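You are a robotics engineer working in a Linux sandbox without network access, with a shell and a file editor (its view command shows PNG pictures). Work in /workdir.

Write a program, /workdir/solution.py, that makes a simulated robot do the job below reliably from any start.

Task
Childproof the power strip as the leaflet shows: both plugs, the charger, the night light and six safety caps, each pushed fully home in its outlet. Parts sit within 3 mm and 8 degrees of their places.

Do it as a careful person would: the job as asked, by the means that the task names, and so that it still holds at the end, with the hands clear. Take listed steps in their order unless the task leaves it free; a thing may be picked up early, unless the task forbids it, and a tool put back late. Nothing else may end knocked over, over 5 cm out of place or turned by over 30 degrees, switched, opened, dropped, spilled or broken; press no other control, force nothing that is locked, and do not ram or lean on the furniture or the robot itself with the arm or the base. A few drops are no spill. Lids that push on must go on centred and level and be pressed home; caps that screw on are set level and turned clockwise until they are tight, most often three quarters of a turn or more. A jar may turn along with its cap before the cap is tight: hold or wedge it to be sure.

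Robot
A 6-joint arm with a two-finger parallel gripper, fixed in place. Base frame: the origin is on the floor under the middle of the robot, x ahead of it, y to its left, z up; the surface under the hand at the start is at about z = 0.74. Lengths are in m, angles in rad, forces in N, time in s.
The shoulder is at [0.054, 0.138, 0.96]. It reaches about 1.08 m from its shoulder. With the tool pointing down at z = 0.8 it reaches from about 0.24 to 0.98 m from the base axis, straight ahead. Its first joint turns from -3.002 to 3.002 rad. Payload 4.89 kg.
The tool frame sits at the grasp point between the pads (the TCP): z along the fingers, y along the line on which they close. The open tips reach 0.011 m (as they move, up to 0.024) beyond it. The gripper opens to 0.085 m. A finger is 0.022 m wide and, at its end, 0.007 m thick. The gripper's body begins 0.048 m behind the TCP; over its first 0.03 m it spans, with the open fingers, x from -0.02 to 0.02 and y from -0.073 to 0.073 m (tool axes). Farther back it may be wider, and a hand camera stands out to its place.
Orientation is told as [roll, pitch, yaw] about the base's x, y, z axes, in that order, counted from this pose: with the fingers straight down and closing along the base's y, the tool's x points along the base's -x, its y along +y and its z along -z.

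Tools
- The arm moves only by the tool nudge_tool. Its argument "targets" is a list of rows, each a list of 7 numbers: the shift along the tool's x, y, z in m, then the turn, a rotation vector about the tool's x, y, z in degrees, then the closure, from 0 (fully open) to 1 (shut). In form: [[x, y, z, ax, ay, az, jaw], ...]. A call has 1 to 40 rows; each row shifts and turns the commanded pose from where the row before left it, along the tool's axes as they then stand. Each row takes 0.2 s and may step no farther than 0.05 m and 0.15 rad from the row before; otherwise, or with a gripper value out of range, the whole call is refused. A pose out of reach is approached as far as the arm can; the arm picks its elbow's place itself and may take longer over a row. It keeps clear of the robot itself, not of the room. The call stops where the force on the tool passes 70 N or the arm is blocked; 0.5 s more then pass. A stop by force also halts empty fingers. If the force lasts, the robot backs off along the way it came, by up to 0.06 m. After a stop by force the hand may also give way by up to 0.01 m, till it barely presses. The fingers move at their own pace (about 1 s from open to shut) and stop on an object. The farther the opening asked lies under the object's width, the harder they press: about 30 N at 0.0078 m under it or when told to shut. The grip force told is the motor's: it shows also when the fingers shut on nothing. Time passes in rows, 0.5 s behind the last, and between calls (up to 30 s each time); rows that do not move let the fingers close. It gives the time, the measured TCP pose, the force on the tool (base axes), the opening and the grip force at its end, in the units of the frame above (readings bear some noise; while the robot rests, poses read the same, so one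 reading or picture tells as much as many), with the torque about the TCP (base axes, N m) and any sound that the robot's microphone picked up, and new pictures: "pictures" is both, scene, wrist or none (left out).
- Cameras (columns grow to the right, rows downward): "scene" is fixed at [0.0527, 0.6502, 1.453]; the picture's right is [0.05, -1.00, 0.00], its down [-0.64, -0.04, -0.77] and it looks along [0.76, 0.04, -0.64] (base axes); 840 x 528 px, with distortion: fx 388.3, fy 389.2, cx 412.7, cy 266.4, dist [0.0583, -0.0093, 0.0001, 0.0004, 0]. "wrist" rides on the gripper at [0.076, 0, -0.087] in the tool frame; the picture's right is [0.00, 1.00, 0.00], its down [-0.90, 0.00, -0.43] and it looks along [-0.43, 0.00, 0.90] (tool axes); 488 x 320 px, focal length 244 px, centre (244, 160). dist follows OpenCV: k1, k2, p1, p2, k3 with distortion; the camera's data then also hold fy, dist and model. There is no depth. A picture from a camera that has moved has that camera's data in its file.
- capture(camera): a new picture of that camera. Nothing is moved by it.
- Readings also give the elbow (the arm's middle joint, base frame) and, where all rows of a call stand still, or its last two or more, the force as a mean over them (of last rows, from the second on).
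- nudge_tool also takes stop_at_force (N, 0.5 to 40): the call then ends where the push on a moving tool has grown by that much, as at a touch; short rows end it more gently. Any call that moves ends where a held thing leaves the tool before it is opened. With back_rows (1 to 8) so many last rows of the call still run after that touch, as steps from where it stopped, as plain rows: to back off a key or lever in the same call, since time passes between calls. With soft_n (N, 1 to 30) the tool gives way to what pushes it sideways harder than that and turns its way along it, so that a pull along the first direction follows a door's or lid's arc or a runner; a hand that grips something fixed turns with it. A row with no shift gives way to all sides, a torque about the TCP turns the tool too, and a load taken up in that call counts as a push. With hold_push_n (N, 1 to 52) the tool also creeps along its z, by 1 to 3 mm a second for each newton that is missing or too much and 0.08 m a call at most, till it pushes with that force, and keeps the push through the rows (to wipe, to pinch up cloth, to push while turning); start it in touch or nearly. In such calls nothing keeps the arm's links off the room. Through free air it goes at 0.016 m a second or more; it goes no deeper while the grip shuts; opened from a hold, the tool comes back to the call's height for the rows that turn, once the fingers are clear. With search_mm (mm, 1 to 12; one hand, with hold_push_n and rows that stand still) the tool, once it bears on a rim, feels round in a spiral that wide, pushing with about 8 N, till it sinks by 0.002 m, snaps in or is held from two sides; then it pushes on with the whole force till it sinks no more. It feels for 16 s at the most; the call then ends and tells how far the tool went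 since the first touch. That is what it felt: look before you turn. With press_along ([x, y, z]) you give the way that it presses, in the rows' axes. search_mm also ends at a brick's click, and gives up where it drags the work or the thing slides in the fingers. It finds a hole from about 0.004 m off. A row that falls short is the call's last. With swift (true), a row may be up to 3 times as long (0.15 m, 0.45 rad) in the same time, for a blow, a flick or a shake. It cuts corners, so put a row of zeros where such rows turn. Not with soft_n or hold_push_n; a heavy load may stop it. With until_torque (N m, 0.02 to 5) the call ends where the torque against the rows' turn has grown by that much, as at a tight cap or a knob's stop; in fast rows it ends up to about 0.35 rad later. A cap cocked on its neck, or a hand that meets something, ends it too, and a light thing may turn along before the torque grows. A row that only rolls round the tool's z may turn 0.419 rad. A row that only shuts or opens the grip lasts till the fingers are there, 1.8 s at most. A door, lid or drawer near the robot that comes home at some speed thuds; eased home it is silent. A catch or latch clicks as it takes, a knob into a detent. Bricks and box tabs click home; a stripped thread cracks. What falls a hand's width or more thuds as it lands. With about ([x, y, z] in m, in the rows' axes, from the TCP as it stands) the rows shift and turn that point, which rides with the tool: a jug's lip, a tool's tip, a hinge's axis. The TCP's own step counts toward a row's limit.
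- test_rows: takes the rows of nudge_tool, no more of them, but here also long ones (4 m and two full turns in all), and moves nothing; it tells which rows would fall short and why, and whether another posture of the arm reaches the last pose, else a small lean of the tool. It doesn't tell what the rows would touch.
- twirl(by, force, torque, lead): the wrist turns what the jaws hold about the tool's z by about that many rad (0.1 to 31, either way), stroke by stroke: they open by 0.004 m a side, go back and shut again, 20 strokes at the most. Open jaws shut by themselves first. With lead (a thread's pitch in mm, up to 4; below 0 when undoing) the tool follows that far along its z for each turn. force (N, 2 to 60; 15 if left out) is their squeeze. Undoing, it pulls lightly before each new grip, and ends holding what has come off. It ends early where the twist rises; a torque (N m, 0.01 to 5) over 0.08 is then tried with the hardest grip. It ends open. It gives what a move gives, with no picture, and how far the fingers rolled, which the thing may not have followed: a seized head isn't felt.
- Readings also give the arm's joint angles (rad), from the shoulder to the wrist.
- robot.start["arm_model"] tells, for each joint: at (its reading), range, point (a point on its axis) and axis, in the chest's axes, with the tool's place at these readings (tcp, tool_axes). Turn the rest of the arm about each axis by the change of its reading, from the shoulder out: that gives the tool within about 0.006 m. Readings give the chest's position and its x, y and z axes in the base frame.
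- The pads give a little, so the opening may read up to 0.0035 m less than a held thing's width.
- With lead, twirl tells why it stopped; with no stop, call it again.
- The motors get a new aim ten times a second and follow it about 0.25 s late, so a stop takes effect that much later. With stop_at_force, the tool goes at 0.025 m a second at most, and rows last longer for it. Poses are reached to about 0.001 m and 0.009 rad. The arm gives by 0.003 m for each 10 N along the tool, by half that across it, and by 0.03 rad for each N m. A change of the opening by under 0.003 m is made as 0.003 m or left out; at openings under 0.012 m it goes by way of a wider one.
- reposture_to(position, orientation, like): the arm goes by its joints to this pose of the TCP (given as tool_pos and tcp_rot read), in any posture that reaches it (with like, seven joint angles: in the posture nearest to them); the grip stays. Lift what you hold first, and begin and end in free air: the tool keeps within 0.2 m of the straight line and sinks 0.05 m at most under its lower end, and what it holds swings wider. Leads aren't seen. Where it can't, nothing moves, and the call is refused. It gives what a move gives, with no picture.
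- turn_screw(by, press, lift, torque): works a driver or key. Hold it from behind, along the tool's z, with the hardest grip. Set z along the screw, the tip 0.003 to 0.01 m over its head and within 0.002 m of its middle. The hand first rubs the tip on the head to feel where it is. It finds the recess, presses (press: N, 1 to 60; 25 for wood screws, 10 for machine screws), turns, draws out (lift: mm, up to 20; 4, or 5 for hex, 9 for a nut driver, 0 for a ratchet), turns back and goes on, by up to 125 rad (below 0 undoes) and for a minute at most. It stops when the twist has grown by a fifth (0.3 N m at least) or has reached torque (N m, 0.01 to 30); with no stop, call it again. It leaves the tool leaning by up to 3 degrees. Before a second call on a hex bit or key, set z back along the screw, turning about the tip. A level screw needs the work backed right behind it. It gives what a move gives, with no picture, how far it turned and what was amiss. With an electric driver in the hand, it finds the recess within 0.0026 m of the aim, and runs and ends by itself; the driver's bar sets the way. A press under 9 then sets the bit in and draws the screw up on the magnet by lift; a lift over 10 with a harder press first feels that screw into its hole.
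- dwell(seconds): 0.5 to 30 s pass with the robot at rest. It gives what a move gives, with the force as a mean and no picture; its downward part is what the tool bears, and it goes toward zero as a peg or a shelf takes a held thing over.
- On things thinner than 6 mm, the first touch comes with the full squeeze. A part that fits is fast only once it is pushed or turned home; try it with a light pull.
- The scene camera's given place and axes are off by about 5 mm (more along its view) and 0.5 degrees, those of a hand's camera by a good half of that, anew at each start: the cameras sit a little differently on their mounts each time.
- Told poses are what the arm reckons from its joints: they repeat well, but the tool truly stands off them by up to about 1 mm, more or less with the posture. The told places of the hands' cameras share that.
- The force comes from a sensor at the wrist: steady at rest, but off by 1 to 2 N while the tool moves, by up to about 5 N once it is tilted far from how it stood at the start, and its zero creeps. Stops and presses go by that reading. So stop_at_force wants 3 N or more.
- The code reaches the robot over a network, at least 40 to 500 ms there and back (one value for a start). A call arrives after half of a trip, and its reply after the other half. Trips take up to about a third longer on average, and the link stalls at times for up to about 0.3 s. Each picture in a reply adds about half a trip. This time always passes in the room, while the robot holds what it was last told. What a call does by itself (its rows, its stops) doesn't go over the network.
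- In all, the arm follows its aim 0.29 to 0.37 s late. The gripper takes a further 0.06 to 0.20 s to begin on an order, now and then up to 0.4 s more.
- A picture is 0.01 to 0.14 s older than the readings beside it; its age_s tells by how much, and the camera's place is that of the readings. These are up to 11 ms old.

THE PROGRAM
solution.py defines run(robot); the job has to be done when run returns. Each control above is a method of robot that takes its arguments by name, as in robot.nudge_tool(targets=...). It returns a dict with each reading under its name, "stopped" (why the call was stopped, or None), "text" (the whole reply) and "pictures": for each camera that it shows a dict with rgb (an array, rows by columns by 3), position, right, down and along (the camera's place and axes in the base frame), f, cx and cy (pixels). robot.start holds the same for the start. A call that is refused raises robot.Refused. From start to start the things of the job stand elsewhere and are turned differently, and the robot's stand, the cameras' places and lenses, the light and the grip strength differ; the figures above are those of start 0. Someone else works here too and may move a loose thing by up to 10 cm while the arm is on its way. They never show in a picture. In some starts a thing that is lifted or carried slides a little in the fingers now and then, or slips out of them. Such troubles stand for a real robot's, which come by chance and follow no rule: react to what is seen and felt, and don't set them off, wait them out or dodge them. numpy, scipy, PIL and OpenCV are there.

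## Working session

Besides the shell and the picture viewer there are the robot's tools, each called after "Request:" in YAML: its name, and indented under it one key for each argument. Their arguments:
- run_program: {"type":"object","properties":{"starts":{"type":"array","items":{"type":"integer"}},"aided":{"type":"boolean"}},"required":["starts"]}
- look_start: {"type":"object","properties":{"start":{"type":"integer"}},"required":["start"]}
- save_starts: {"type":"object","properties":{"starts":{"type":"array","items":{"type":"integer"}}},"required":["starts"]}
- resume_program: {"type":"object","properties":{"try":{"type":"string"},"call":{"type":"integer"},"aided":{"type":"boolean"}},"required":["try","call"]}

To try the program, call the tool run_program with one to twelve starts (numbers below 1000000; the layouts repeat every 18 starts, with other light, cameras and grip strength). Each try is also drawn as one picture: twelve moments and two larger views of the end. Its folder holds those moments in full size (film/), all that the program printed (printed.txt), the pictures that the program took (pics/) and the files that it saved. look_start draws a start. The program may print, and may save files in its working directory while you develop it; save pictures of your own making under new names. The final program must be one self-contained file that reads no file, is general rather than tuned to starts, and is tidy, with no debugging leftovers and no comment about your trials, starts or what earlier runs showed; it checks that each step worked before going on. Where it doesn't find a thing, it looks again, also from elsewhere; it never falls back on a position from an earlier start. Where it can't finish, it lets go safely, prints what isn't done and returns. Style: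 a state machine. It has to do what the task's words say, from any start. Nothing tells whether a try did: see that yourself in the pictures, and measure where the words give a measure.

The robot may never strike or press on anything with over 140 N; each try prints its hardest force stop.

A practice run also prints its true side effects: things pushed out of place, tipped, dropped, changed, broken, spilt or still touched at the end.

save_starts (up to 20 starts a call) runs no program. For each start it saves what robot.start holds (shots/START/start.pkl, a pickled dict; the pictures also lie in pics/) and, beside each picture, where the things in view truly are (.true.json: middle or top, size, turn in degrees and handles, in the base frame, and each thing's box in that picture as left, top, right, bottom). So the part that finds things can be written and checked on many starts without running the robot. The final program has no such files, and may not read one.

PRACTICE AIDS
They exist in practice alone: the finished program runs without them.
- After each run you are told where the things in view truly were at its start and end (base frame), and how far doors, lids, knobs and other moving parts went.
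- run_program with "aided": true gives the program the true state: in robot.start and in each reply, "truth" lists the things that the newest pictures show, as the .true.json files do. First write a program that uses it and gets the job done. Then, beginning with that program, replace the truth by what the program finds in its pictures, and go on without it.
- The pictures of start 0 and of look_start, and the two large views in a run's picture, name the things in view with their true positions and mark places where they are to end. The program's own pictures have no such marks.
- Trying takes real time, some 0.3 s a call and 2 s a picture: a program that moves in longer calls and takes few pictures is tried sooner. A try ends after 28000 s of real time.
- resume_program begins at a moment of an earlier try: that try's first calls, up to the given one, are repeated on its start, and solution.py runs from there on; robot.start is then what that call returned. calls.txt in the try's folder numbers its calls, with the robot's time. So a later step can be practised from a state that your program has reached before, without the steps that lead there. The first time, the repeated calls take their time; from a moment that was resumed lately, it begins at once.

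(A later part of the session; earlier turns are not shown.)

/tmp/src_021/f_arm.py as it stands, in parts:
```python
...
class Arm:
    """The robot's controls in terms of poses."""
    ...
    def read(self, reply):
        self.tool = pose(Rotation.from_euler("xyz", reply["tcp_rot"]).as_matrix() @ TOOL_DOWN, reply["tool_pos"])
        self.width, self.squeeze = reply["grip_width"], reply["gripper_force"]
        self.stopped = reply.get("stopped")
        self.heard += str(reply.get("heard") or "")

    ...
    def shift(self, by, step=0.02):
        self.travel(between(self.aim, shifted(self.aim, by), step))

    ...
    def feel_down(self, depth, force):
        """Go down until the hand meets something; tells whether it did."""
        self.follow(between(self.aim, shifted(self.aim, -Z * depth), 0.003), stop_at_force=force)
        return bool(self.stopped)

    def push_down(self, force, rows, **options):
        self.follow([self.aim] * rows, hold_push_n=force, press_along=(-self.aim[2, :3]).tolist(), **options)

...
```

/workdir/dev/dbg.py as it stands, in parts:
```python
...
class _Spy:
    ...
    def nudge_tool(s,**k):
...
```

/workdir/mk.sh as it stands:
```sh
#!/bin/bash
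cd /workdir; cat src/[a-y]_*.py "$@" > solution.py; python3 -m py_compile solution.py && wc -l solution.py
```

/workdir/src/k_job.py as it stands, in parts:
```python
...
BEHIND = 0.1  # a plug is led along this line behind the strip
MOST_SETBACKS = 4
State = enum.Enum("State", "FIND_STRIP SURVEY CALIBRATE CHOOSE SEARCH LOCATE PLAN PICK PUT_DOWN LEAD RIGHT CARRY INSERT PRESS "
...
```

```bash
cd /workdir; cat dev/dbg.py dev/h_drop.py dev/h_pink.py dev/d.sh dev/v.py dev/lib.py dev/ev2.py dev/ev.py dev/dr.py
```

```text
# ---- dev only
import pickle as _pk, time as _t
_NAME={'safety cap':'cap','phone charger':'charger','night light':'night light','baby monitor plug':'teal plug','sound machine plug':'pink plug'}
class _Spy:
    def __init__(s,r): s.r=r; s.start=r.start; s.Refused=r.Refused; s.last=r.start; s.truth=None; s.n=0
    def nudge_tool(s,**k):
        s.last=s.r.nudge_tool(**k); s.n+=1
        if 'hold_push_n' in k or s.last.get('stopped') or s.last.get('heard') or s.state=='right' and 'stop_at_force' in k:
            j=s.job; x=s.last; T=pose(Rotation.from_euler("xyz", x["tcp_rot"]).as_matrix() @ TOOL_DOWN, x["tool_pos"]); e=''
            if j.outlet and j.world:
                O=inverse(j.world.seat(j.outlet))
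                e=('tips '+str((apply(O@T@j.arm.hold,[0,0,-.016])*1000).round(1))) if j.arm.hold is not None else 'fing '+str(((apply(O,lowest_tip(T,x['grip_width']))-Z*top_of(j.kind))*1000).round(1))
            print(f"     #{s.n} F{k.get('hold_push_n')} {e} f{x['contact_force']} w{x['grip_width']*1000:.1f} {x.get('heard') or ''} {(x.get('stopped') or '')[:90]}")
            if 'search_mm' in k: print('       ',' | '.join(l for l in x['text'].split('\n') if not any(l.startswith(w) for w in('time_s','tool_pos','tcp_rot','contact_force','moment','grip','joint','elbow','chest','truth','stopped')))[:260])
        return s.last
    def capture(s,**k):
        c=s.r.capture(**k); s.n+=1; s.truth=c.get('truth')
        if k['camera']=='wrist': s.pics.append((s.n,s.state,c["pictures"]["wrist"],s.job.arm.tool,s.job.arm.width,s.job.arm.hold)); s.extra[s.n]=dict(truth=s.truth,home=dict(s.job.world.home) if s.job.world else {},outlet=s.job.outlet,place=s.job.part and s.job.part.place)
        return c
def _mid(kind,T):
    c=corners_of(kind)
    if kind.endswith('plug'): return apply(T,[0,0,.012])
    return apply(T,(c.max(0)+c.min(0))/2)
def run(robot):
    np.set_printoptions(suppress=True,linewidth=200)
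    spy=_Spy(robot); spy.pics=[]; spy.extra={}; job=Job(spy); spy.job=job
    G=globals(); _L=[]; import builtins; _p0=builtins.print
    def _pr(*a):
        t=' '.join(map(str,a)); _L.append(t.replace('the force on the tool changed by as much as was asked','force').replace('the commanded pos',''))
        if t[0] not in ' [': _p0(f'#{spy.n}',t[:160])
    G['print']=_pr
    def wrapf(name,show):
        f=G[name]
        def g(*a,**k):
            r=f(*a,**k); show(a,r); return r
        G[name]=g
    def s_rec(a,r):
        e=''
        ts=[t for t in spy.truth or [] if _NAME.get(t['name'])==a[1]]
        if ts:
            m=_mid(a[1],r[0]); t=min(ts,key=lambda t:np.linalg.norm(m-t['centre']))
            e=f"err {((m-t['centre'])*1000).round(1)} yaw {(np.degrees(bearing(r[0][:3,0]))-t['yaw']+90)%180-90:.1f} truetilt {t['tilt']}"
        print(f"   #{spy.n} recognise {a[1]} n{len(a[0])} share {r[1]:.2f} at {r[0][:3,3].round(3)} tilt {np.degrees(np.arccos(min(r[0][2,2],1))):.1f} {e}")
    wrapf('recognise',s_rec)
    f0=G['refine']
    def ref(v,p,T,*a,**k):
        r=f0(v,p,T,*a,**k)
        if spy.state=='right' and len(a[1])==7:
            ts=[t for t in spy.truth or [] if _NAME.get(t['name'])==job.kind]; tl=lambda A:np.degrees(np.arccos(min(1,A[2,2])))
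            G_=inverse(r[0])@job.arm.tool
            print(f"     #{spy.n} righted share {r[1]:.2f} lean {np.degrees(lean_of(G_)):.1f} tip {(apply(G_,Z*tip_depth(.026))*1000).round(1)} tilt pred {tl(T):.1f} fit {tl(r[0]):.1f} ({np.degrees(np.arcsin(r[0][:3,2]@job.world.strip[:3,1])):.1f})",*[f"true {t['tilt']} err {(apply(inverse(job.world.strip),_mid(job.kind,r[0]))-apply(inverse(job.world.strip),t['centre'])).round(4)*1000}" for t in ts])
        if spy.state in('pick','carry'): print(f"     #{spy.n} refine {spy.state} share {r[1]:.2f} tips moved {np.linalg.norm(apply(r[0],[0,0,-.016])-apply(T,[0,0,-.016]))*1000:.1f} turn {np.degrees(apart(r[0],T)[1]):.1f}")
        return r
    G['refine']=ref
    wrapf('calibrate',lambda a,r: print('   calib',r[0][:3,3].round(4),round(np.degrees(bearing(r[0][:3,0])),2),round(r[1],2),(a[2].error[:3,3]*1000).round(1),round(a[3],4)))
    for st in State:
        n=st.name.lower()
        if hasattr(job,n):
            def mk(n,f):
                def g():
                    spy.state=n; t0=_t.process_time(); n0=spy.n
                    try: return f()
                    finally:
                        x=''
                        if n in('plan','regrip') and job.plan_in_hand and job.part.pose is not None:
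                            p=job.plan_in_hand; tl=lambda T:np.degrees(np.arccos(np.clip(-(T@p.grip.tool)[2,2],-1,1)))
                            x=f"final {p.final} sq {p.grip.square} w{p.grip.width*1000:.0f} m{p.grip.merit:.2f} tilt {tl(job.part.pose):.0f}>{tl(p.goal):.0f} to {p.goal[:3,3].round(3)}"
                        if n in('pick','regrip'): x+=f"w{job.arm.width*1000:.1f} F{job.arm.squeeze}"
                        if n=='choose': x=f"{job.outlet} {job.part and (job.part.kind,job.part.place.round(3),round(float(job.part.share),2))} loose {len(job.world.loose)}"
                        print(f"[{spy.last['time_s']:.0f}s #{n0}-{spy.n} cpu{_t.process_time()-t0:.1f}] {n} {x}")
                return g
            setattr(job,n,mk(n,getattr(job,n)))
    _c0=job.cord_in_the_way
    def _c():
        r=_c0(); print(f'     #{spy.n} cord in the way {r}'); return r
    job.cord_in_the_way=_c
    if 'HOOK' in G: HOOK(job,spy)
    try: job.run()
    finally:
        w=job.world
        _pk.dump(dict(start=robot.start,pics=spy.pics,extra=spy.extra,error=job.arm.mount.error,gain=job.arm.mount.gain,strip=w and w.strip),open('log.pkl','wb'))
        G['print']=_p0
        open('detail.txt','w').write('\n'.join(_L)+'\n')
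        print('SETBACKS',sum(job.setbacks.values()),'stagings',sum('] put_down' in l for l in _L),'snaps',sum(' snap ' in l for l in _L))
def HOOK(job,spy):
    G=globals(); G['MOST_SETBACKS']=3
    job.inspect=lambda: State.PARK
    rng=np.random.default_rng(int(job.first_scene.raw.sum())%9999); done=set(); carry=job.carry
    def c():
        if job.outlet in done: return carry()
        done.add(job.outlet); arm,w=job.arm,job.world
        for _ in range(30):
            off=w.strip[:3,:3]@[rng.uniform(-.045,.045),rng.uniform(-.075,.02),HOVER+rng.uniform(0,.02)]
            if abs(apply(inverse(w.strip),job.plan_in_hand.goal[:3,3]+off)[1])>.062: continue
            T=shifted(job.plan_in_hand.goal,off); T=turned(T,[*rng.normal(0,.15,2),rng.uniform(-.8,.8)])
            try: job.go([T@inverse(arm.hold)]); break
            except NoWay: pass
        spy.state='drop'; o=arm.opening; arm.set_opening(arm.width+.005); arm.set_opening(o)
        print(f'   DROP {job.kind} at',(apply(inverse(w.strip),T[:3,3])*1000).round())
        raise Trouble('dropped')
    job.carry=c
    lr=job.look_round
    def l():
        r=lr(); w=job.world
        for t in spy.truth or []:
            q=apply(inverse(w.strip),t['centre'])*1000
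            if _NAME.get(t['name'])==job.kind and np.linalg.norm(np.array(t['centre'])-job.part.place)<.1 and not(t['tilt']<3 and 0.77<t['centre'][2]<.773):
                print('   TRUE',job.kind,q.round(),'tilt',t['tilt'],'map',[((apply(inverse(w.strip),p.place)*1000).round().tolist(),round(float(p.share),2)) for p in w.loose if np.linalg.norm(p.place-t['centre'])<.04])
        return r
    job.look_round=l
ONLY=["night light","pink plug","teal plug"]
def HOOK(job,spy):
    for o,k in LEAFLET:
        if k not in ONLY: job.setbacks[o]=99
    G=globals(); G['MOST_SETBACKS']=1
    job.inspect=lambda: State.PARK
#!/bin/bash
# dev/d.sh RUN [from-pattern] : detail with pecks collapsed
awk -v pat="${2:-.}" '$0~pat{on=1} on{ if ($0~/FNone tips/ && $0~/row [0-9]+: force/) {n++; last=$0; next} if(n){print substr(last,1,90) " x" n; n=0} if($0~/cpu0.[0-9]\] (locate|carry|lead) *$/) next; print substr($0,1,170)}' /workdir/runs/$1/detail.txt
import sys,pickle,glob,cv2,numpy as np
run=sys.argv[1]; ns=list(map(int,sys.argv[2].split(','))); sc=float(sys.argv[3]) if len(sys.argv)>3 else 1
log=pickle.load(open(glob.glob(f'/workdir/runs/{run}/log.pkl')[0],'rb'))
print([(n,st) for n,st,*_ in log['pics'] if min(ns)-30<n<max(ns)+30])
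ims=[]
for n,st,p,*_ in log['pics']:
    if n in ns:
        im=cv2.resize(np.asarray(p['rgb'])[...,::-1].copy(),None,fx=sc,fy=sc,interpolation=cv2.INTER_CUBIC); cv2.putText(im,f'{n} {st}',(4,14),0,.5,(0,255,255),1); ims.append(im)
cols=int(sys.argv[4]) if len(sys.argv)>4 else 2
while len(ims)%cols: ims.append(ims[0]*0)
cv2.imwrite('/tmp/a.png',np.vstack([np.hstack(ims[i:i+cols]) for i in range(0,len(ims),cols)]))
import glob, pickle, sys, time, json, os
for _f in sorted(glob.glob('/workdir/src/[a-y]_*.py')): exec(compile(open(_f).read(),_f,'exec'))
np.set_printoptions(precision=4,suppress=True,linewidth=200)
def tool_of(r): return pose(Rotation.from_euler('xyz',r['tcp_rot']).as_matrix()@TOOL_DOWN,r['tool_pos'])
def S(s): return pickle.load(open(f'/workdir/shots/{s}/start.pkl','rb'))
def draw(view,pieces,T,half=50,sc=4):
    c=np.round(view.project(apply(T,pieces[0].centre))).astype(int)
    im=cv2.copyMakeBorder(view.raw,400,400,400,400,0); c=np.clip(c,-300,700)
    im=im[c[1]+400-half:c[1]+400+half,c[0]+400-half:c[0]+400+half]
    im=cv2.resize(im,None,fx=sc,fy=sc,interpolation=cv2.INTER_CUBIC)
    allp=[Piece(p.centre/MM,p.half*2/MM,p.radius/MM,p.colour) for p in pieces]
    P,n,o=outline(view,allp,T)
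    for q in view.project(apply(T,P)):
        q=(q-c+half+.5)*sc-.5; cv2.circle(im,tuple(np.round(q).astype(int).tolist()),1,(255,0,0),-1)
    return im
def sheet(ims,cols,out='/tmp/a.png'):
    ims=list(ims)
    while len(ims)%cols: ims.append(np.zeros_like(ims[0]))
    cv2.imwrite(out,np.vstack([np.hstack(ims[i:i+cols]) for i in range(0,len(ims),cols)])[...,::-1])
exec(open('/workdir/dev/ev.py').read().split("if __name__")[0])
D=dataset()
def evidence(w,v,colour):
    w.read_colours(v)
    white=v.colour('white')
    tall=np.any([v.cover([p],T,1) for p,T in w.fittings() if p.colour!='white'],0)
    if colour=='white':
        return white, v.hidden|tall|(v.unknown&(white>.3))
    if colour=='black':
        body=v.cover([STRIP_BODY]+STRIP_TABS,w.strip,1)
        faces=np.any([v.cover([Piece((0,-2.6,0),(31,28,.5))],w.seat(o)) for o in OUTLETS],0)
        img=np.where(faces,1-white,v.colour('black'))
        return img, v.hidden|tall|(body&~faces&(img<.5)&(white<.5)&(v.colour('plain')>.5))
    return v.colour(colour), v.hidden
def maps(d,kind,h):
    w=d['w']; w.home=d['home']; colour=MARKS[kind][0]
    if ('ev',kind) not in d: d['ev',kind]=[evidence(w,v,colour) for v in d['views'][:4]]
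    grid=plane_grid(w.strip@pose(p=Z*h),(-.18,.2),(-.09,.09),.002)
    P,N=[],[]
    for v,(img,bl) in zip(d['views'],d['ev',kind]):
        px=v.project(grid); k=sample(np.float32(~bl),px,0.); s=sample(np.float32(img),px)
        P.append(k*s); N.append(k*(1-s))
    return grid,np.array(P),np.array(N)
def test(kind,f,heights,sigma,sts=('look_round','locate'),minv=3,verbose=False):
    hits,fps=[],[]
    for d in D:
        if d['st'] not in sts or len(d['views'])<minv: continue
        if kind=='charger' and 'charger' in d['home'].values(): continue
        Ps,Ns=0,0
        for h in heights:
            grid,P,N=maps(d,kind,h); Ps=Ps+P/len(heights); Ns=Ns+N/len(heights)
        B=lambda A:np.array([cv2.GaussianBlur(a,(0,0),sigma/.002) for a in A])
        S=f(B(Ps),B(Ns)).astype(np.float32)
        q=apply(inverse(d['w'].strip),grid); on=(np.abs(q[...,0]-.018)<.162)&(np.abs(q[...,1])<.06)&(np.linalg.norm((grid-d['place'])[...,:2],axis=2)<(.1 if d['st']=='look_round' else .06))
        pk=np.argwhere(on&(S==cv2.dilate(S,disc(12))))
        T=[t for t in d['truth'] if t[0]==kind]
        for t in T:
            if t[3][2]>0 and np.linalg.norm((t[1]-d['place'])[:2])<(.09 if d['st']=='look_round' else .05) and sum(np.linalg.norm(t[1]-o[1])<.04 for o in T)==1:
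                c=[(S[tuple(p)],np.linalg.norm((grid[tuple(p)]-t[1])[:2])) for p in pk if np.linalg.norm((grid[tuple(p)]-t[1])[:2])<.025]
                hits.append((*(max(c) if c else (-1,.03)),d['name']))
        fp=[S[tuple(p)] for p in pk if all(np.linalg.norm((grid[tuple(p)]-t[1])[:2])>.035 for t in d['truth'])]
        fps.append((max(fp,default=-1),d['name']))
    h=np.array([x[:2] for x in hits]); fp=np.array([x[0] for x in fps])
    print(f"n{len(h)} score pct0/10/50",np.percentile(h[:,0],[0,10,50]).round(2),'err50/90/max',(np.percentile(h[:,1],[50,90,100])*1000).round(1),'fp50/90/max',np.percentile(fp,[50,90,100]).round(2))
    if verbose: print(sorted(hits)[:6],sorted(fps)[-4:])
if __name__=='__main__':
  for kind in ('cap','charger'):
    for name,f in dict(ratio3=lambda P,N:P.mean(0)/np.maximum((P+N).mean(0),.3),ratio5=lambda P,N:P.mean(0)/np.maximum((P+N).mean(0),.5),diff=lambda P,N:(P-N).mean(0),
                       notneg=lambda P,N:1-N.mean(0),mix=lambda P,N:.5*np.median(P,0)+1-N.mean(0),mix2=lambda P,N:np.minimum(np.median(P,0),.2)+1-N.mean(0)).items():
        for heights,sigma in (((.016,),.008),((.01,.016,.022),.006)):
            print(kind,name,len(heights),sigma,end=' '); test(kind,f,heights,sigma)
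exec(open('/workdir/dev/dr.py').read())
import os
def dataset():
    if os.path.exists('/tmp/ds.pkl'): return pickle.load(open('/tmp/ds.pkl','rb'))
    out=[]
    for run in sorted(glob.glob('/workdir/runs/022_*')):
        log,w,views=load(os.path.basename(run))
        for st in ('look_round','locate'):
          for g in groups(log,views,(st,)):
            ex=log['extra'][g[0]]
            if len(g)<2 or np.abs(apply(inverse(w.strip),ex['place'])[:2]).max()>.2 or abs(apply(inverse(w.strip),ex['place'])[1])>.075: continue
            out.append(dict(name=f'{run[-2:]}#{g[0]}',st=st,w=w,home=ex['home'],place=ex['place'],kind=dict(LEAFLET)[ex['outlet']],views=[views[n][1] for n in g],truth=loose_truth(log,w,g)))
    pickle.dump(out,open('/tmp/ds.pkl','wb')); return out
if __name__=='__main__':
    D=dataset(); print(len(D),[(d['name'],d['kind'][:2],len(d['views'])) for d in D])
    ims=[]
    for name in sys.argv[1:]:
        d=[d for d in D if d['name']==name][0]; w=d['w']; w.home=d['home']
        for v in d['views'][:3]:
            w.read_colours(v); m=v.colour(SHAPES[d['kind']][0].colour)
            im=np.dstack([m*~v.unknown,m,m*v.unknown])*255
            ims.append(np.hstack([v.raw,im.astype(np.uint8)])[:240].reshape(240,2,488,3)[:,:,84:404].reshape(240,640,3))
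    sheet(ims,3)
exec(open('/workdir/dev/lib.py').read())
NAME={'safety cap':'cap','phone charger':'charger','night light':'night light','baby monitor plug':'teal plug','sound machine plug':'pink plug'}
def load(run):
    log=pickle.load(open(f'/workdir/runs/{run}/log.pkl','rb')); m=Mount(log['error'],log['gain'])
    w=World(Kinematics(log['start']),log['strip'])
    views={n:(st,View(p,m,tool,wd)) for n,st,p,tool,wd,h in log['pics']}
    w.map_table([v for st,v in views.values() if st=='survey'][:7])
    return log,w,views
def groups(log,views,states=('look_round',)):
    out=[]; last=-9; ls=None
    for n,(st,v) in views.items():
        if st in states:
            if n-last>3 or st!=ls or (st=='look_round' and len(out[-1])>=NV): out.append([])
            out[-1].append(n); last=n; ls=st
    return out
NV=3
def loose_truth(log,w,ns):
    ts={}
    for n in ns:
        for t in log['extra'][n]['truth'] or []:
            if t['name'] in NAME:
                q=apply(inverse(w.strip),t['centre'])
                seated=t['tilt']<4 and min(np.linalg.norm(q[:2]-o[:2]) for o in OUTLETS.values())<.003 and (q[2]<.005 or t['name']!='safety cap')
                if not seated: ts[tuple(t['centre'])]=(NAME[t['name']],np.array(t['centre']),t['tilt'],q)
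    return list(ts.values())
```

```bash
cd /workdir; sed -i 's/^MOST_SETBACKS = 4/MOST_SETBACKS = 6/' src/k_job.py; ./mk.sh dev/dbg.py
```

```text
1911 solution.py
```

Request:
run_program:
  starts: [39,61,62,45,46,65]
  aided: true

```text
start 39: the program ran to its end; ended at 655 s after 350 calls; force stops 0; side effects: none; picture: runs/023_start39/film.png
truly, at the start (base frame, m): safety cap middle [0.483, 0.42, 0.755], turned 107.0 degrees; safety cap middle [0.895, 0.493, 0.755], turned 149.0 degrees; safety cap middle [0.803, 0.583, 0.755], turned -49.0 degrees; safety cap middle [0.45, 0.63, 0.755], turned 29.0 degrees; safety cap middle [0.684, 0.413, 0.755], turned -138.0 degrees; safety cap middle [0.669, 0.622, 0.755], turned 139.0 degrees; phone charger middle [0.928, 0.208, 0.754], turned -45.0 degrees; night light middle [0.858, 0.13, 0.758], turned -82.0 degrees; baby monitor plug middle [0.726, 0.655, 0.749], turned -98.0 degrees; sound machine plug middle [1.058, 0.32, 0.749], turned 39.0 degrees
truly, at the end (base frame, m): safety cap middle [0.787, 0.389, 0.771], turned 135.0 degrees; safety cap middle [0.788, 0.469, 0.771], turned 135.0 degrees; safety cap middle [0.867, 0.39, 0.771], turned -45.0 degrees; safety cap middle [0.826, 0.349, 0.771], turned -45.0 degrees; safety cap middle [0.828, 0.43, 0.771], turned -45.0 degrees; safety cap middle [0.708, 0.468, 0.771], turned 135.0 degrees; phone charger middle [0.747, 0.428, 0.781], turned 135.0 degrees; night light middle [0.866, 0.309, 0.787], turned 135.0 degrees; baby monitor plug middle [0.749, 0.509, 0.784], turned 135.0 degrees; sound machine plug middle [0.907, 0.35, 0.784], turned 135.0 degrees; cap holder middle [0.59, 0.591, 0.75], turned -45.0 degrees
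#350 All ten outlets are filled as the leaflet shows.
SETBACKS 0 stagings 1 snaps 10

start 61: the program ran to its end; ended at 701 s after 389 calls; force stops 0; side effects: none; picture: runs/023_start61/film.png
truly, at the start (base frame, m): safety cap middle [0.431, 0.414, 0.755], turned -135.0 degrees; safety cap middle [0.55, 0.358, 0.755], turned -40.0 degrees; safety cap middle [0.596, 0.281, 0.755], turned 38.0 degrees; safety cap middle [0.39, 0.341, 0.755], turned 17.0 degrees; safety cap middle [0.557, 0.798, 0.754], turned 90.0 degrees; safety cap middle [0.348, 0.406, 0.755], turned -141.0 degrees; phone charger middle [0.904, 0.116, 0.754], turned -5.0 degrees; night light middle [0.854, -0.017, 0.758], turned -31.0 degrees; baby monitor plug middle [0.596, 0.63, 0.749], turned -153.0 degrees; sound machine plug middle [1.007, 0.145, 0.749], turned 57.0 degrees
truly, at the end (base frame, m): safety cap middle [0.797, 0.319, 0.771], turned 135.0 degrees; safety cap middle [0.757, 0.359, 0.771], turned -45.0 degrees; safety cap middle [0.718, 0.398, 0.771], turned -45.0 degrees; safety cap middle [0.637, 0.397, 0.771], turned -45.0 degrees; safety cap middle [0.756, 0.278, 0.771], turned -44.0 degrees; safety cap middle [0.716, 0.317, 0.771], turned 135.0 degrees; phone charger middle [0.677, 0.357, 0.781], turned 135.0 degrees; night light middle [0.796, 0.238, 0.787], turned 135.0 degrees; baby monitor plug middle [0.678, 0.438, 0.784], turned 135.0 degrees; sound machine plug middle [0.837, 0.279, 0.784], turned 135.0 degrees; cap holder middle [0.521, 0.524, 0.75], turned -29.0 degrees
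#271 pick: the charger isn't where it was
#389 All ten outlets are filled as the leaflet shows.
SETBACKS 1 stagings 2 snaps 10

start 62: the program ran to its end; ended at 785 s after 352 calls; force stops 0; side effects: none; picture: runs/023_start62/film.png
truly, at the start (base frame, m): safety cap middle [0.601, 0.6, 0.753], turned 106.0 degrees; safety cap middle [0.345, 0.661, 0.755], turned -153.0 degrees; safety cap middle [0.573, 0.371, 0.755], turned 141.0 degrees; safety cap middle [0.448, 0.533, 0.755], turned 23.0 degrees; safety cap middle [0.415, 0.432, 0.755], turned -141.0 degrees; safety cap middle [0.664, 0.381, 0.755], turned -88.0 degrees; phone charger middle [0.749, 0.239, 0.754], turned -40.0 degrees; night light middle [1.019, 0.261, 0.758], turned -69.0 degrees; baby monitor plug middle [0.582, 0.725, 0.749], turned -142.0 degrees; sound machine plug middle [0.962, 0.345, 0.749], turned 49.0 degrees
truly, at the end (base frame, m): safety cap middle [0.718, 0.54, 0.771], turned 135.0 degrees; safety cap middle [0.756, 0.419, 0.771], turned 135.0 degrees; safety cap middle [0.797, 0.46, 0.771], turned 135.0 degrees; safety cap middle [0.637, 0.538, 0.771], turned -45.0 degrees; safety cap middle [0.716, 0.459, 0.771], turned 135.0 degrees; safety cap middle [0.757, 0.5, 0.771], turned -45.0 degrees; phone charger middle [0.677, 0.499, 0.781], turned 135.0 degrees; night light middle [0.796, 0.38, 0.787], turned 136.0 degrees; baby monitor plug middle [0.678, 0.579, 0.784], turned 135.0 degrees; sound machine plug middle [0.836, 0.42, 0.784], turned 135.0 degrees; cap holder middle [0.52, 0.661, 0.75], turned -45.0 degrees
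#352 All ten outlets are filled as the leaflet shows.
SETBACKS 0 stagings 1 snaps 10

start 45: the program ran to its end; ended at 704 s after 379 calls; force stops 0; side effects: none; picture: runs/023_start45/film.png
truly, at the start (base frame, m): safety cap middle [0.54, 0.754, 0.755], turned -170.0 degrees; safety cap middle [0.652, 0.395, 0.755], turned -131.0 degrees; safety cap middle [0.694, 0.359, 0.755], turned 2.0 degrees; safety cap middle [0.606, 0.68, 0.755], turned -53.0 degrees; safety cap middle [0.617, 0.471, 0.755], turned 118.0 degrees; safety cap middle [0.816, 0.572, 0.755], turned 142.0 degrees; phone charger middle [0.85, 0.228, 0.754], turned -24.0 degrees; night light middle [1.053, 0.226, 0.758], turned -75.0 degrees; baby monitor plug middle [0.617, 0.767, 0.749], turned -154.0 degrees; sound machine plug middle [1.005, 0.325, 0.749], turned 62.0 degrees
truly, at the end (base frame, m): safety cap middle [0.756, 0.419, 0.771], turned 135.0 degrees; safety cap middle [0.637, 0.538, 0.771], turned -45.0 degrees; safety cap middle [0.797, 0.46, 0.771], turned -45.0 degrees; safety cap middle [0.716, 0.459, 0.771], turned -45.0 degrees; safety cap middle [0.757, 0.5, 0.771], turned 135.0 degrees; safety cap middle [0.718, 0.54, 0.771], turned 135.0 degrees; phone charger middle [0.677, 0.499, 0.781], turned 135.0 degrees; night light middle [0.796, 0.38, 0.787], turned 135.0 degrees; baby monitor plug middle [0.678, 0.579, 0.784], turned 135.0 degrees; sound machine plug middle [0.837, 0.421, 0.784], turned 135.0 degrees; cap holder middle [0.493, 0.586, 0.75], turned -14.0 degrees
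#379 All ten outlets are filled as the leaflet shows.
SETBACKS 0 stagings 2 snaps 10

start 46: the program ran to its end; ended at 723 s after 367 calls; force stops 0; side effects: none; picture: runs/023_start46/film.png
truly, at the start (base frame, m): safety cap middle [0.675, 0.206, 0.755], turned 105.0 degrees; safety cap middle [0.508, 0.466, 0.755], turned -118.0 degrees; safety cap middle [0.779, 0.456, 0.755], turned -29.0 degrees; safety cap middle [0.582, 0.268, 0.755], turned -5.0 degrees; safety cap middle [0.646, 0.573, 0.755], turned 47.0 degrees; safety cap middle [0.388, 0.501, 0.755], turned 162.0 degrees; phone charger middle [0.871, 0.191, 0.754], turned -41.0 degrees; night light middle [0.9, 0.061, 0.758], turned -87.0 degrees; baby monitor plug middle [0.621, 0.644, 0.749], turned -126.0 degrees; sound machine plug middle [0.974, 0.226, 0.749], turned 60.0 degrees
truly, at the end (base frame, m): safety cap middle [0.761, 0.355, 0.771], turned 135.0 degrees; safety cap middle [0.602, 0.432, 0.771], turned -45.0 degrees; safety cap middle [0.682, 0.434, 0.771], turned -45.0 degrees; safety cap middle [0.722, 0.394, 0.771], turned -45.0 degrees; safety cap middle [0.681, 0.353, 0.771], turned -45.0 degrees; safety cap middle [0.72, 0.314, 0.771], turned 135.0 degrees; phone charger middle [0.641, 0.393, 0.781], turned -45.0 degrees; night light middle [0.76, 0.274, 0.787], turned 135.0 degrees; baby monitor plug middle [0.643, 0.473, 0.784], turned 136.0 degrees; sound machine plug middle [0.801, 0.315, 0.784], turned 135.0 degrees
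#367 All ten outlets are filled as the leaflet shows.
SETBACKS 0 stagings 1 snaps 10

start 65: the program ran to its end; ended at 714 s after 372 calls; force stops 1, the hardest at 138 N; side effects: none; picture: runs/023_start65/film.png
truly, at the start (base frame, m): safety cap middle [0.514, 0.402, 0.755], turned -144.0 degrees; safety cap middle [0.61, 0.619, 0.755], turned -21.0 degrees; safety cap middle [0.233, 0.548, 0.755], turned 106.0 degrees; safety cap middle [0.282, 0.477, 0.755], turned 97.0 degrees; safety cap middle [0.738, 0.545, 0.755], turned 18.0 degrees; safety cap middle [0.635, 0.266, 0.755], turned -17.0 degrees; phone charger middle [0.703, 0.126, 0.754], turned -8.0 degrees; night light middle [0.968, 0.147, 0.758], turned -81.0 degrees; baby monitor plug middle [0.535, 0.682, 0.749], turned -152.0 degrees; sound machine plug middle [0.895, 0.277, 0.749], turned 23.0 degrees; cap holder middle [0.436, 0.601, 0.75], turned -45.0 degrees
truly, at the end (base frame, m): safety cap middle [0.647, 0.469, 0.771], turned 135.0 degrees; safety cap middle [0.726, 0.39, 0.771], turned -45.0 degrees; safety cap middle [0.685, 0.349, 0.771], turned 135.0 degrees; safety cap middle [0.566, 0.467, 0.771], turned 135.0 degrees; safety cap middle [0.646, 0.388, 0.771], turned 135.0 degrees; safety cap middle [0.687, 0.429, 0.771], turned -45.0 degrees; phone charger middle [0.606, 0.428, 0.781], turned 135.0 degrees; night light middle [0.725, 0.309, 0.787], turned 136.0 degrees; baby monitor plug middle [0.607, 0.508, 0.784], turned 135.0 degrees; sound machine plug middle [0.766, 0.35, 0.784], turned 135.0 degrees; cap holder middle [0.436, 0.601, 0.75], turned -45.0 degrees
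#372 All ten outlets are filled as the leaflet shows.
SETBACKS 0 stagings 2 snaps 10
```

```bash
cd /workdir; grep -n -i "force" runs/023_start65/calls.txt | head -0; grep -n -i -E "passed|70 N|stopped" runs/023_start65/calls.txt | head -20; head -5 runs/023_start65/calls.txt; dev/d.sh 023_start65 | grep -n -E "70|blocked" | head; ls runs/023_start65
```

```text
1 6.2 s nudge_tool
2 6.3 s capture
3 8.7 s nudge_tool
4 8.8 s capture
5 10.8 s nudge_tool
143:[540s #281-281 cpu0.0] choose ('front', 1) ('charger', array([0.702, 0.119, 0.757]), 0.95) loose 3
144:   #286 recognise charger n2 share 0.72 at [0.705 0.134 0.754] tilt 90.1 err [ 0.7 -0.7  0.1] yaw -1.0 truetilt 90
162:[606s #317-317 cpu2.3] plan final True sq True w26 m0.70 tilt 10>80 to [0.766 0.349 0.772]
187:[704s #360-366 cpu0.0] insert 
188:[704s #366-366 cpu0.0] choose None None loose 0
calls.txt
detail.txt
film
film.png
log.pkl
pics
printed.txt
solution.py
```

```bash
cd /workdir; dev/d.sh 023_start65 "night light" | cut -c1-200 | head -120
```

```text
[479s #248-248 cpu0.0] choose ('front', 4) ('night light', array([0.951, 0.145, 0.763]), 0.89) loose 4
   #253 recognise night light n2 share 0.90 at [0.983 0.148 0.759] tilt 90.2 err [ 0.1 -0.9  0.5] yaw 0.1 truetilt 90
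[486s #253-253 cpu0.2] plan final True sq True w38 m1.04 tilt 45>45 to [0.725 0.308 0.772]
     #256 refine pick share 0.52 tips moved 6.5 turn 0.3
[497s #253-259 cpu0.1] pick w38.0 F42.9
     #265 F9 tips [-0.5  0.  -7.8] f[2.3, 1.3, -0.5] w38.0  stopped in row 3: it sank and bears again, or is held from two sides; e i
        mean force: [0.67, 1.9, 3.34] | the tool went since the first touch: [0.0, -0.0005, -0.0056] | stops so far: 1, the hardest at 138 N
     #266 F22 tips [ -0.3   0.5 -12.7] f[-0.2, 1.9, 20.6] w38.0 snap 
     #267 F2 tips [ -0.4   0.4 -12.8] f[1.7, 1.0, 1.8] w38.0  
[520s #261-269 cpu0.0] insert 
     #275 FNone fing [0.1 0.2 0.2] f[1.2, 0.7, 1.0] w0.0  stopped in row 7: force; 
     #276 F5 fing [0.  0.3 0.2] f[0.0, 0.8, 4.4] w0.0  
     #277 F15 fing [ 0.1  0.4 -0.1] f[-1.4, 2.3, 16.3] w0.0  
     #278 F24 fing [ 0.1  0.4 -0.1] f[-3.5, 2.3, 23.9] w0.0  
     #279 F33 fing [ 0.   0.4 -0.2] f[-5.7, 1.4, 32.3] w0.0  
     #280 F5 fing [-0.1  0.2 -0. ] f[1.0, 3.0, 4.2] w0.0  
[540s #269-281 cpu0.2] press 
[540s #281-281 cpu0.0] choose ('front', 1) ('charger', array([0.702, 0.119, 0.757]), 0.95) loose 3
   #286 recognise charger n2 share 0.72 at [0.705 0.134 0.754] tilt 90.1 err [ 0.7 -0.7  0.1] yaw -1.0 truetilt 90
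[547s #286-286 cpu0.2] plan final True sq True w34 m0.97 tilt 55>35 to [0.606 0.427 0.772]
     #289 refine pick share 0.95 tips moved 1.2 turn 0.4
[556s #286-292 cpu0.1] pick w34.0 F43.3
     #296 F9 tips [ -0.7   0.9 -10.3] f[2.0, 1.7, -0.6] w34.0  stopped in row 3: it sank and bears again, or is held from two sides; e i
        mean force: [0.92, 2.45, 3.02] | the tool went since the first touch: [0.0004, -0.0001, -0.0056] | stops so far: 1, the hardest at 138 N
     #297 F22 tips [ -0.8   1.1 -15.7] f[-1.1, 1.3, 20.4] w34.0 snap 
     #298 F2 tips [ -0.8   1.2 -15.7] f[1.3, 1.6, 1.4] w34.0  
[577s #293-300 cpu0.0] insert 
     #306 FNone fing [-0.2  0.5  0.2] f[0.8, 0.7, 0.7] w0.0  stopped in row 7: force; 
     #307 F5 fing [-0.3  0.5  0.2] f[-0.3, 0.1, 4.4] w0.0  
     #308 F15 fing [-0.2  0.6  0.1] f[-2.6, -1.2, 14.7] w0.0  
     #309 F24 fing [-0.3  0.6  0.1] f[-4.8, -2.5, 23.5] w0.0  
     #310 F33 fing [-0.3  0.6 -0. ] f[-7.0, -3.5, 31.9] w0.0  
     #311 F5 fing [-0.3  0.5  0.1] f[-1.0, -0.3, 6.5] w0.0  
[596s #300-312 cpu0.2] press 
[596s #312-312 cpu0.0] choose ('back', 4) ('pink plug', array([0.896, 0.274, 0.752]), 0.88) loose 2
   #317 recognise pink plug n2 share 0.67 at [0.89  0.287 0.75 ] tilt 90.0 err [ 0.  -0.6  0.5] yaw -0.4 truetilt 90
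[606s #317-317 cpu2.3] plan final True sq True w26 m0.70 tilt 10>80 to [0.766 0.349 0.772]
     #320 refine pick share 0.91 tips moved 0.4 turn 0.2
[623s #317-324 cpu0.1] pick w26.0 F42.6
     #326 FNone tips [-1.2  3.6 13.5] f[8.6, 8.6, -1.7] w26.0  
     #330 righted share 0.78 lean 19.7 tip [ 0.3  3.9 17.3] tilt pred 3.5 fit 2.0 (2.0) true 2 err [ 0.2  0.5 -0.7]
[638s #324-330 cpu0.3] right 
     #332 cord in the way False
     #336 F9 tips [ -0.2   0.6 -11.3] f[1.6, 0.4, 0.4] w26.0  stopped in row 3: it sank and bears again, or is held from two sides; e i
        mean force: [0.32, 1.21, 3.52] | the tool went since the first touch: [-0.0001, -0.0001, -0.0052] | stops so far: 1, the hardest at 138 N
     #337 F22 tips [ -0.2   1.1 -16.3] f[-4.4, -0.3, 20.6] w26.0 snap 
     #338 F2 tips [ -0.2   1.1 -16.3] f[0.1, 0.5, 2.2] w26.0  
[654s #333-340 cpu0.0] insert 
[654s #340-340 cpu0.0] choose ('back', 0) ('teal plug', array([0.532, 0.685, 0.752]), 0.87) loose 1
   #345 recognise teal plug n2 share 0.86 at [0.54 0.67 0.75] tilt 90.0 err [-0.1 -1.1  0.8] yaw -0.8 truetilt 90
[662s #345-345 cpu2.3] plan final True sq True w26 m0.89 tilt 0>90 to [0.608 0.508 0.772]
     #348 refine pick share 0.89 tips moved 0.7 turn 0.5
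[674s #345-351 cpu0.1] pick w26.0 F43.9
     #353 FNone tips [ 0.6  1.6 20.6] f[11.9, 10.3, 1.9] w26.0  
     #357 righted share 0.79 lean 22.8 tip [ 0.4  3.8 15.3] tilt pred 3.5 fit 4.9 (4.9) true 5 err [ 0.8  1.4 -0.7]
[687s #351-357 cpu0.3] right 
     #359 cord in the way False
     #362 F9 tips [ -0.3   2.  -11.5] f[1.5, 1.6, -0.1] w26.0  stopped in row 3: it sank and bears again, or is held from two sides; e i
        mean force: [0.45, 0.43, 4.7] | the tool went since the first touch: [0.0003, 0.0011, -0.0108] | stops so far: 1, the hardest at 138 N
     #363 F22 tips [ -0.3   1.8 -16.9] f[-2.4, -1.8, 20.1] w26.0 snap 
     #364 F2 tips [ -0.3   1.7 -16.9] f[1.5, 0.4, 1.8] w26.0  
[704s #360-366 cpu0.0] insert 
[704s #366-366 cpu0.0] choose None None loose 0
[710s #366-371 cpu0.5] inspect 
[714s #371-372 cpu0.0] park 
All ten outlets are filled as the leaflet shows.
```

```bash
cd /workdir; grep -n -E "stops so far" runs/023_start65/detail.txt | head -3 | cut -c1-250; n=$(grep -n -E "stops so far" runs/023_start65/detail.txt | head -1 | cut -d: -f1); sed -n "$((n-30)),$((n+8))p" runs/023_start65/detail.txt | cut -c1-260
```

```text
18:        mean force: [-0.38, 1.3, 6.45] | the tool went since the first touch: [-0.0001, -0.0001, -0.0002] | stops so far: 1, the hardest at 138 N
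37:        mean force: [-0.39, 0.52, 5.93] | the tool went since the first touch: [-0.0009, 0.0011, -0.0145] | stops so far: 1, the hardest at 138 N
56:        mean force: [-0.61, 1.64, 6.15] | the tool went since the first touch: [-0.0011, 0.0002, 0.0003] | stops so far: 1, the hardest at 138 Nsed: invalid option -- '1'
Usage: sed [OPTION]... {script-only-if-no-other-script} [input-file]...

  -n, --quiet, --silent
                 suppress automatic printing of pattern space
      --debug
                 annotate program execution
  -e script, --expression=script
                 add the script to the commands to be executed
  -f script-file, --file=script-file
                 add the contents of script-file to the commands to be executed
  --follow-symlinks
                 follow symlinks when processing in place
  -i[SUFFIX], --in-place[=SUFFIX]
                 edit files in place (makes backup if SUFFIX supplied)
  -l N, --line-length=N
                 specify the desired line-wrap length for the 'l' command
  --posix
                 disable all GNU extensions.
  -E, -r, --regexp-extended
                 use extended regular expressions in the script
                 (for portability use POSIX -E).
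  -s, --separate
                 consider files as separate rather than as a single,
                 continuous long stream.
      --sandbox
                 operate in sandbox mode (disable e/r/w commands).
  -u, --unbuffered
                 load minimal amounts of data from the input files and flush
                 the output buffers more often
  -z, --null-data
                 separate lines by NUL characters
      --help     display this help and exit
      --version  output version information and exit

If no -e, --expression, -f, or --file option is given, then the first
non-option argument is taken as the sed script to interpret.  All
remaining arguments are names of input files; if no input files are
specified, then the standard input is read.

GNU sed home page: <https://www.gnu.org/software/sed/>.
General help using GNU software: <https://www.gnu.org/gethelp/>.
```

```bash
cd /workdir; head -32 runs/023_start65/detail.txt | cut -c1-260; head -45 runs/023_start65/calls.txt | tr '\n' ';'
```

```text
[0s #0-0 cpu2.6] find_strip 
   calib [0.6659 0.4089 0.7731] -45.02 0.11 [-0.1 -0.8  0.3] 0.772
[21s #0-14 cpu2.7] survey 
     #26 FNone  f[0.6, 0.3, 0.8] w0.0  stopped in row 7: force; 
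     #27 F5  f[-0.6, 0.0, 3.3] w0.0  stopped in row 2: the force on the tool passed its limit at 138 N (the readings are from a
   calib [0.6664 0.4078 0.772 ] -45.01 0.23 [-1.2 -1.3  1.2] 0.772
[49s #14-28 cpu1.8] calibrate 
[49s #28-28 cpu0.0] choose ('back', 1) ('cap', array([0.737, 0.546, 0.759]), 0.94) loose 10
[58s #28-33 cpu0.4] locate 
[58s #33-33 cpu0.0] choose ('back', 1) ('cap', array([0.514, 0.402, 0.759]), 0.94) loose 10
   #37 recognise cap n2 share 0.95 at [0.514 0.401 0.757] tilt 0.0 err [-0.1 -1.1  1.1] yaw 0.2 truetilt 0
[63s #33-37 cpu0.9] locate 
[63s #37-37 cpu0.4] plan final True sq True w12 m0.65 tilt 0>0 to [0.647 0.468 0.772]
     #40 refine pick share 0.97 tips moved 0.5 turn 0.2
[74s #37-43 cpu0.1] pick w12.0 F44.6
[80s #43-44 cpu0.0] carry 
     #46 F9 tips [ -1.4   0.2 -13.4] f[4.2, 4.2, 4.7] w12.0  
        mean force: [-0.38, 1.3, 6.45] | the tool went since the first touch: [-0.0001, -0.0001, -0.0002] | stops so far: 1, the hardest at 138 N
     #47 F22 tips [ -1.4   0.5 -14.7] f[-1.7, 2.7, 23.3] w12.0 snap 
     #48 F2 tips [ -1.4   0.5 -14.7] f[4.0, 6.2, 1.0] w12.0  
[107s #44-50 cpu0.0] insert 
     #55 FNone fing [-0.8 -0.1  0.5] f[0.1, 0.2, 0.5] w0.0  stopped in row 7: force; 
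     #56 F5 fing [-0.7 -0.1  0.4] f[-0.9, -0.3, 4.3] w0.0  
     #57 F15 fing [-0.6  0.1  0.3] f[-3.2, -2.0, 14.1] w0.0  
     #58 F24 fing [-0.5  0.2  0.2] f[-5.9, -3.6, 24.3] w0.0  
     #59 F33 fing [-0.5  0.6  0.2] f[-7.7, -4.5, 31.8] w0.0  
     #60 F5 fing [-0.4  0.5  0.4] f[-0.2, 1.6, 3.7] w0.0  
[123s #50-61 cpu0.2] press 
[123s #61-61 cpu0.0] choose ('back', 2) ('cap', array([0.635, 0.267, 0.759]), 0.93) loose 9
   #66 recognise cap n2 share 0.96 at [0.635 0.266 0.757] tilt 0.1 err [ 0.1 -0.2  1.4] yaw 0.0 truetilt 0
[130s #61-66 cpu0.8] locate 
[130s #66-66 cpu0.2] plan final True sq True w12 m0.65 tilt 0>0 to [0.687 0.428 0.772]
1 6.2 s nudge_tool;2 6.3 s capture;3 8.7 s nudge_tool;4 8.8 s capture;5 10.8 s nudge_tool;6 10.9 s capture;7 13.5 s nudge_tool;8 13.6 s capture;9 16.2 s nudge_tool;10 16.3 s capture;11 18.1 s nudge_tool;12 18.2 s capture;13 20.6 s nudge_tool;14 20.7 s capture;15 28.7 s nudge_tool;16 28.8 s capture;17 32.3 s nudge_tool;18 32.3 s capture;19 35.8 s nudge_tool;20 35.9 s capture;21 39.6 s nudge_tool;22 39.7 s capture;23 41.6 s nudge_tool;24 44.3 s nudge_tool;25 45.2 s nudge_tool;26 47.3 s nudge_tool;27 48.2 s nudge_tool;28 49.3 s nudge_tool;29 52.8 s nudge_tool;30 54.6 s nudge_tool;31 54.7 s capture;32 58.0 s nudge_tool;33 58.1 s capture;34 60.8 s nudge_tool;35 60.8 s capture;36 63.4 s nudge_tool;37 63.4 s capture;38 66.2 s nudge_tool;39 69.8 s nudge_tool;40 69.8 s capture;41 71.9 s nudge_tool;42 72.8 s nudge_tool;43 74.3 s nudge_tool;44 79.5 s nudge_tool;45 80.7 s nudge_tool;
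```

```bash
cd /workdir; grep -r -E "passed its limit" runs/*/detail.txt runs/*/printed.txt 2>/dev/null | cut -c1-260 | head -30; grep -r -h -o -E "hardest at [0-9]+ N" runs/*/detail.txt runs/*/printed.txt | sort | uniq -c; ls runs | wc -l; grep -c "FNone  f\|fing" runs/02[0-3]*/detail.txt | tr '\n' ' '
```

```text
runs/018_start3/detail.txt:     #240 F38 fing [ 1.  -2.2  0.4] f[-1.3, -1.8, 4.1] w12.8 snap stopped in row 6: the force on the tool passed its limit at 70 N (the readings are from af
runs/023_start65/detail.txt:     #27 F5  f[-0.6, 0.0, 3.3] w0.0  stopped in row 2: the force on the tool passed its limit at 138 N (the readings are from a
     10 hardest at 138 N
      1 hardest at 70 N
64
runs/021_start36/detail.txt:63 runs/021_start37/detail.txt:61 runs/021_start38/detail.txt:67 runs/021_start40/detail.txt:77 runs/021_start41/detail.txt:61 runs/021_start42/detail.txt:78 runs/022_start41/detail.txt:44 runs/022_start43/detail.txt:31 runs/022_start44/detail.txt:32 runs/022_start47/detail.txt:17 runs/023_start39/detail.txt:49 runs/023_start45/detail.txt:49 runs/023_start46/detail.txt:55 runs/023_start61/detail.txt:49 runs/023_start62/detail.txt:49 runs/023_start65/detail.txt:49 
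```

View /workdir/runs/023_start65/film.png

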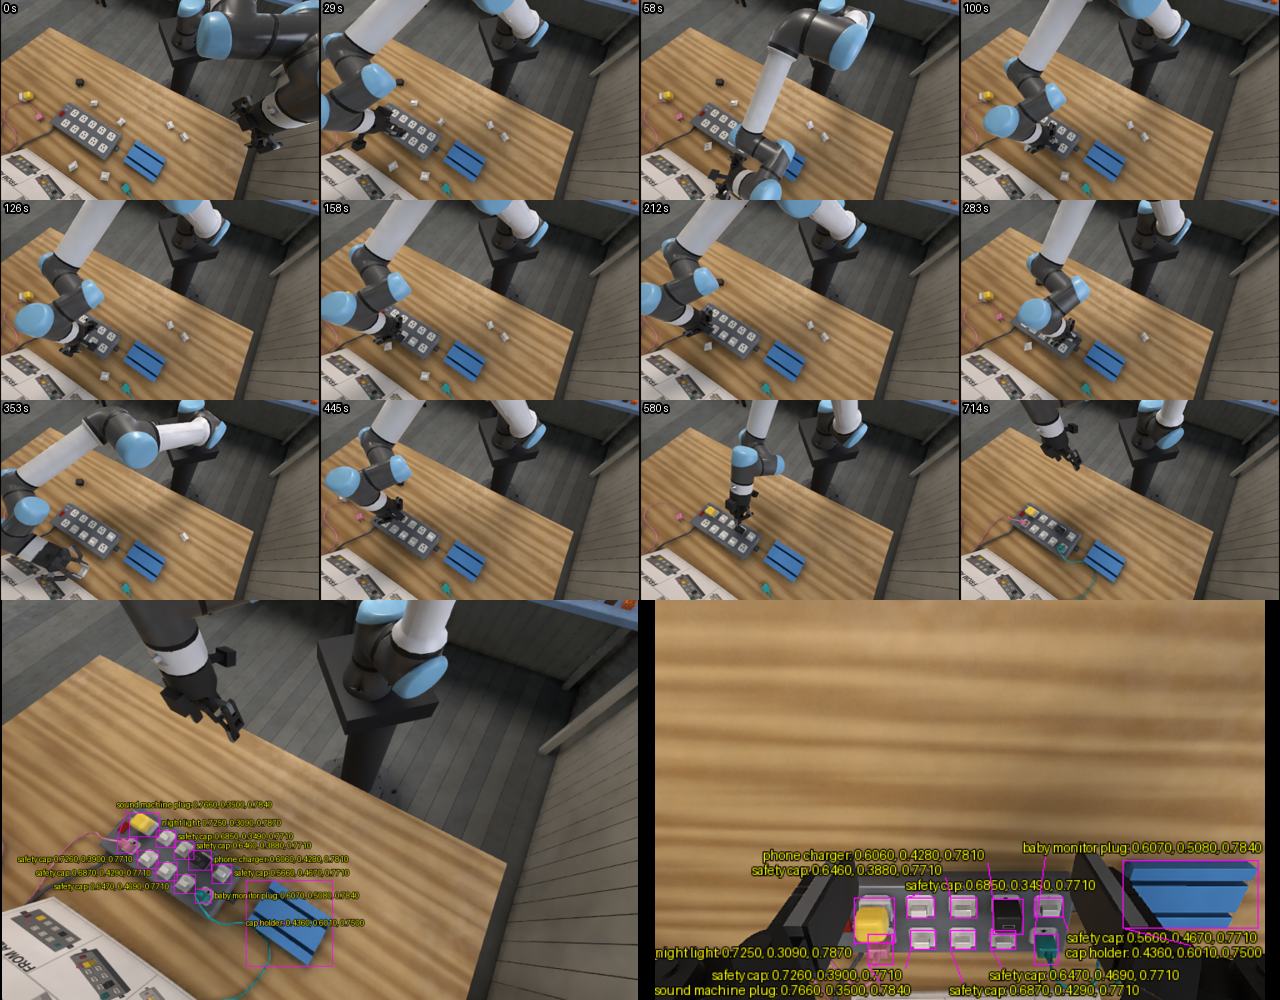

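```bash
cd /workdir; cat > dev/t_spike.py <<'EOF'

def run(robot):
    np.set_printoptions(suppress=True,linewidth=200,precision=4)
    arm=Arm(robot); arm.opening=0.0
    def show(t): print(t,(arm.tool[:3,3]*1000).round(1),'w',arm.width,'F',arm.squeeze,arm.stopped)
    print(robot.start['text'])
    print(arm.tool)
    r=robot.nudge_tool(targets=[[0,0,0,0,0,0,1.0]]*5,hold_push_n=5,press_along=(-arm.aim[2,:3]).tolist())
    print(r['text']); arm.read(r); arm.aim=arm.tool
    for i in range(12):
        arm.shift(Z*0.006); arm.feel_down(0.02,4); show('feel')
        arm.push_down(5,5); show('push')
EOF
./mk.sh dev/t_spike.py
```

```text
1837 solution.py
```

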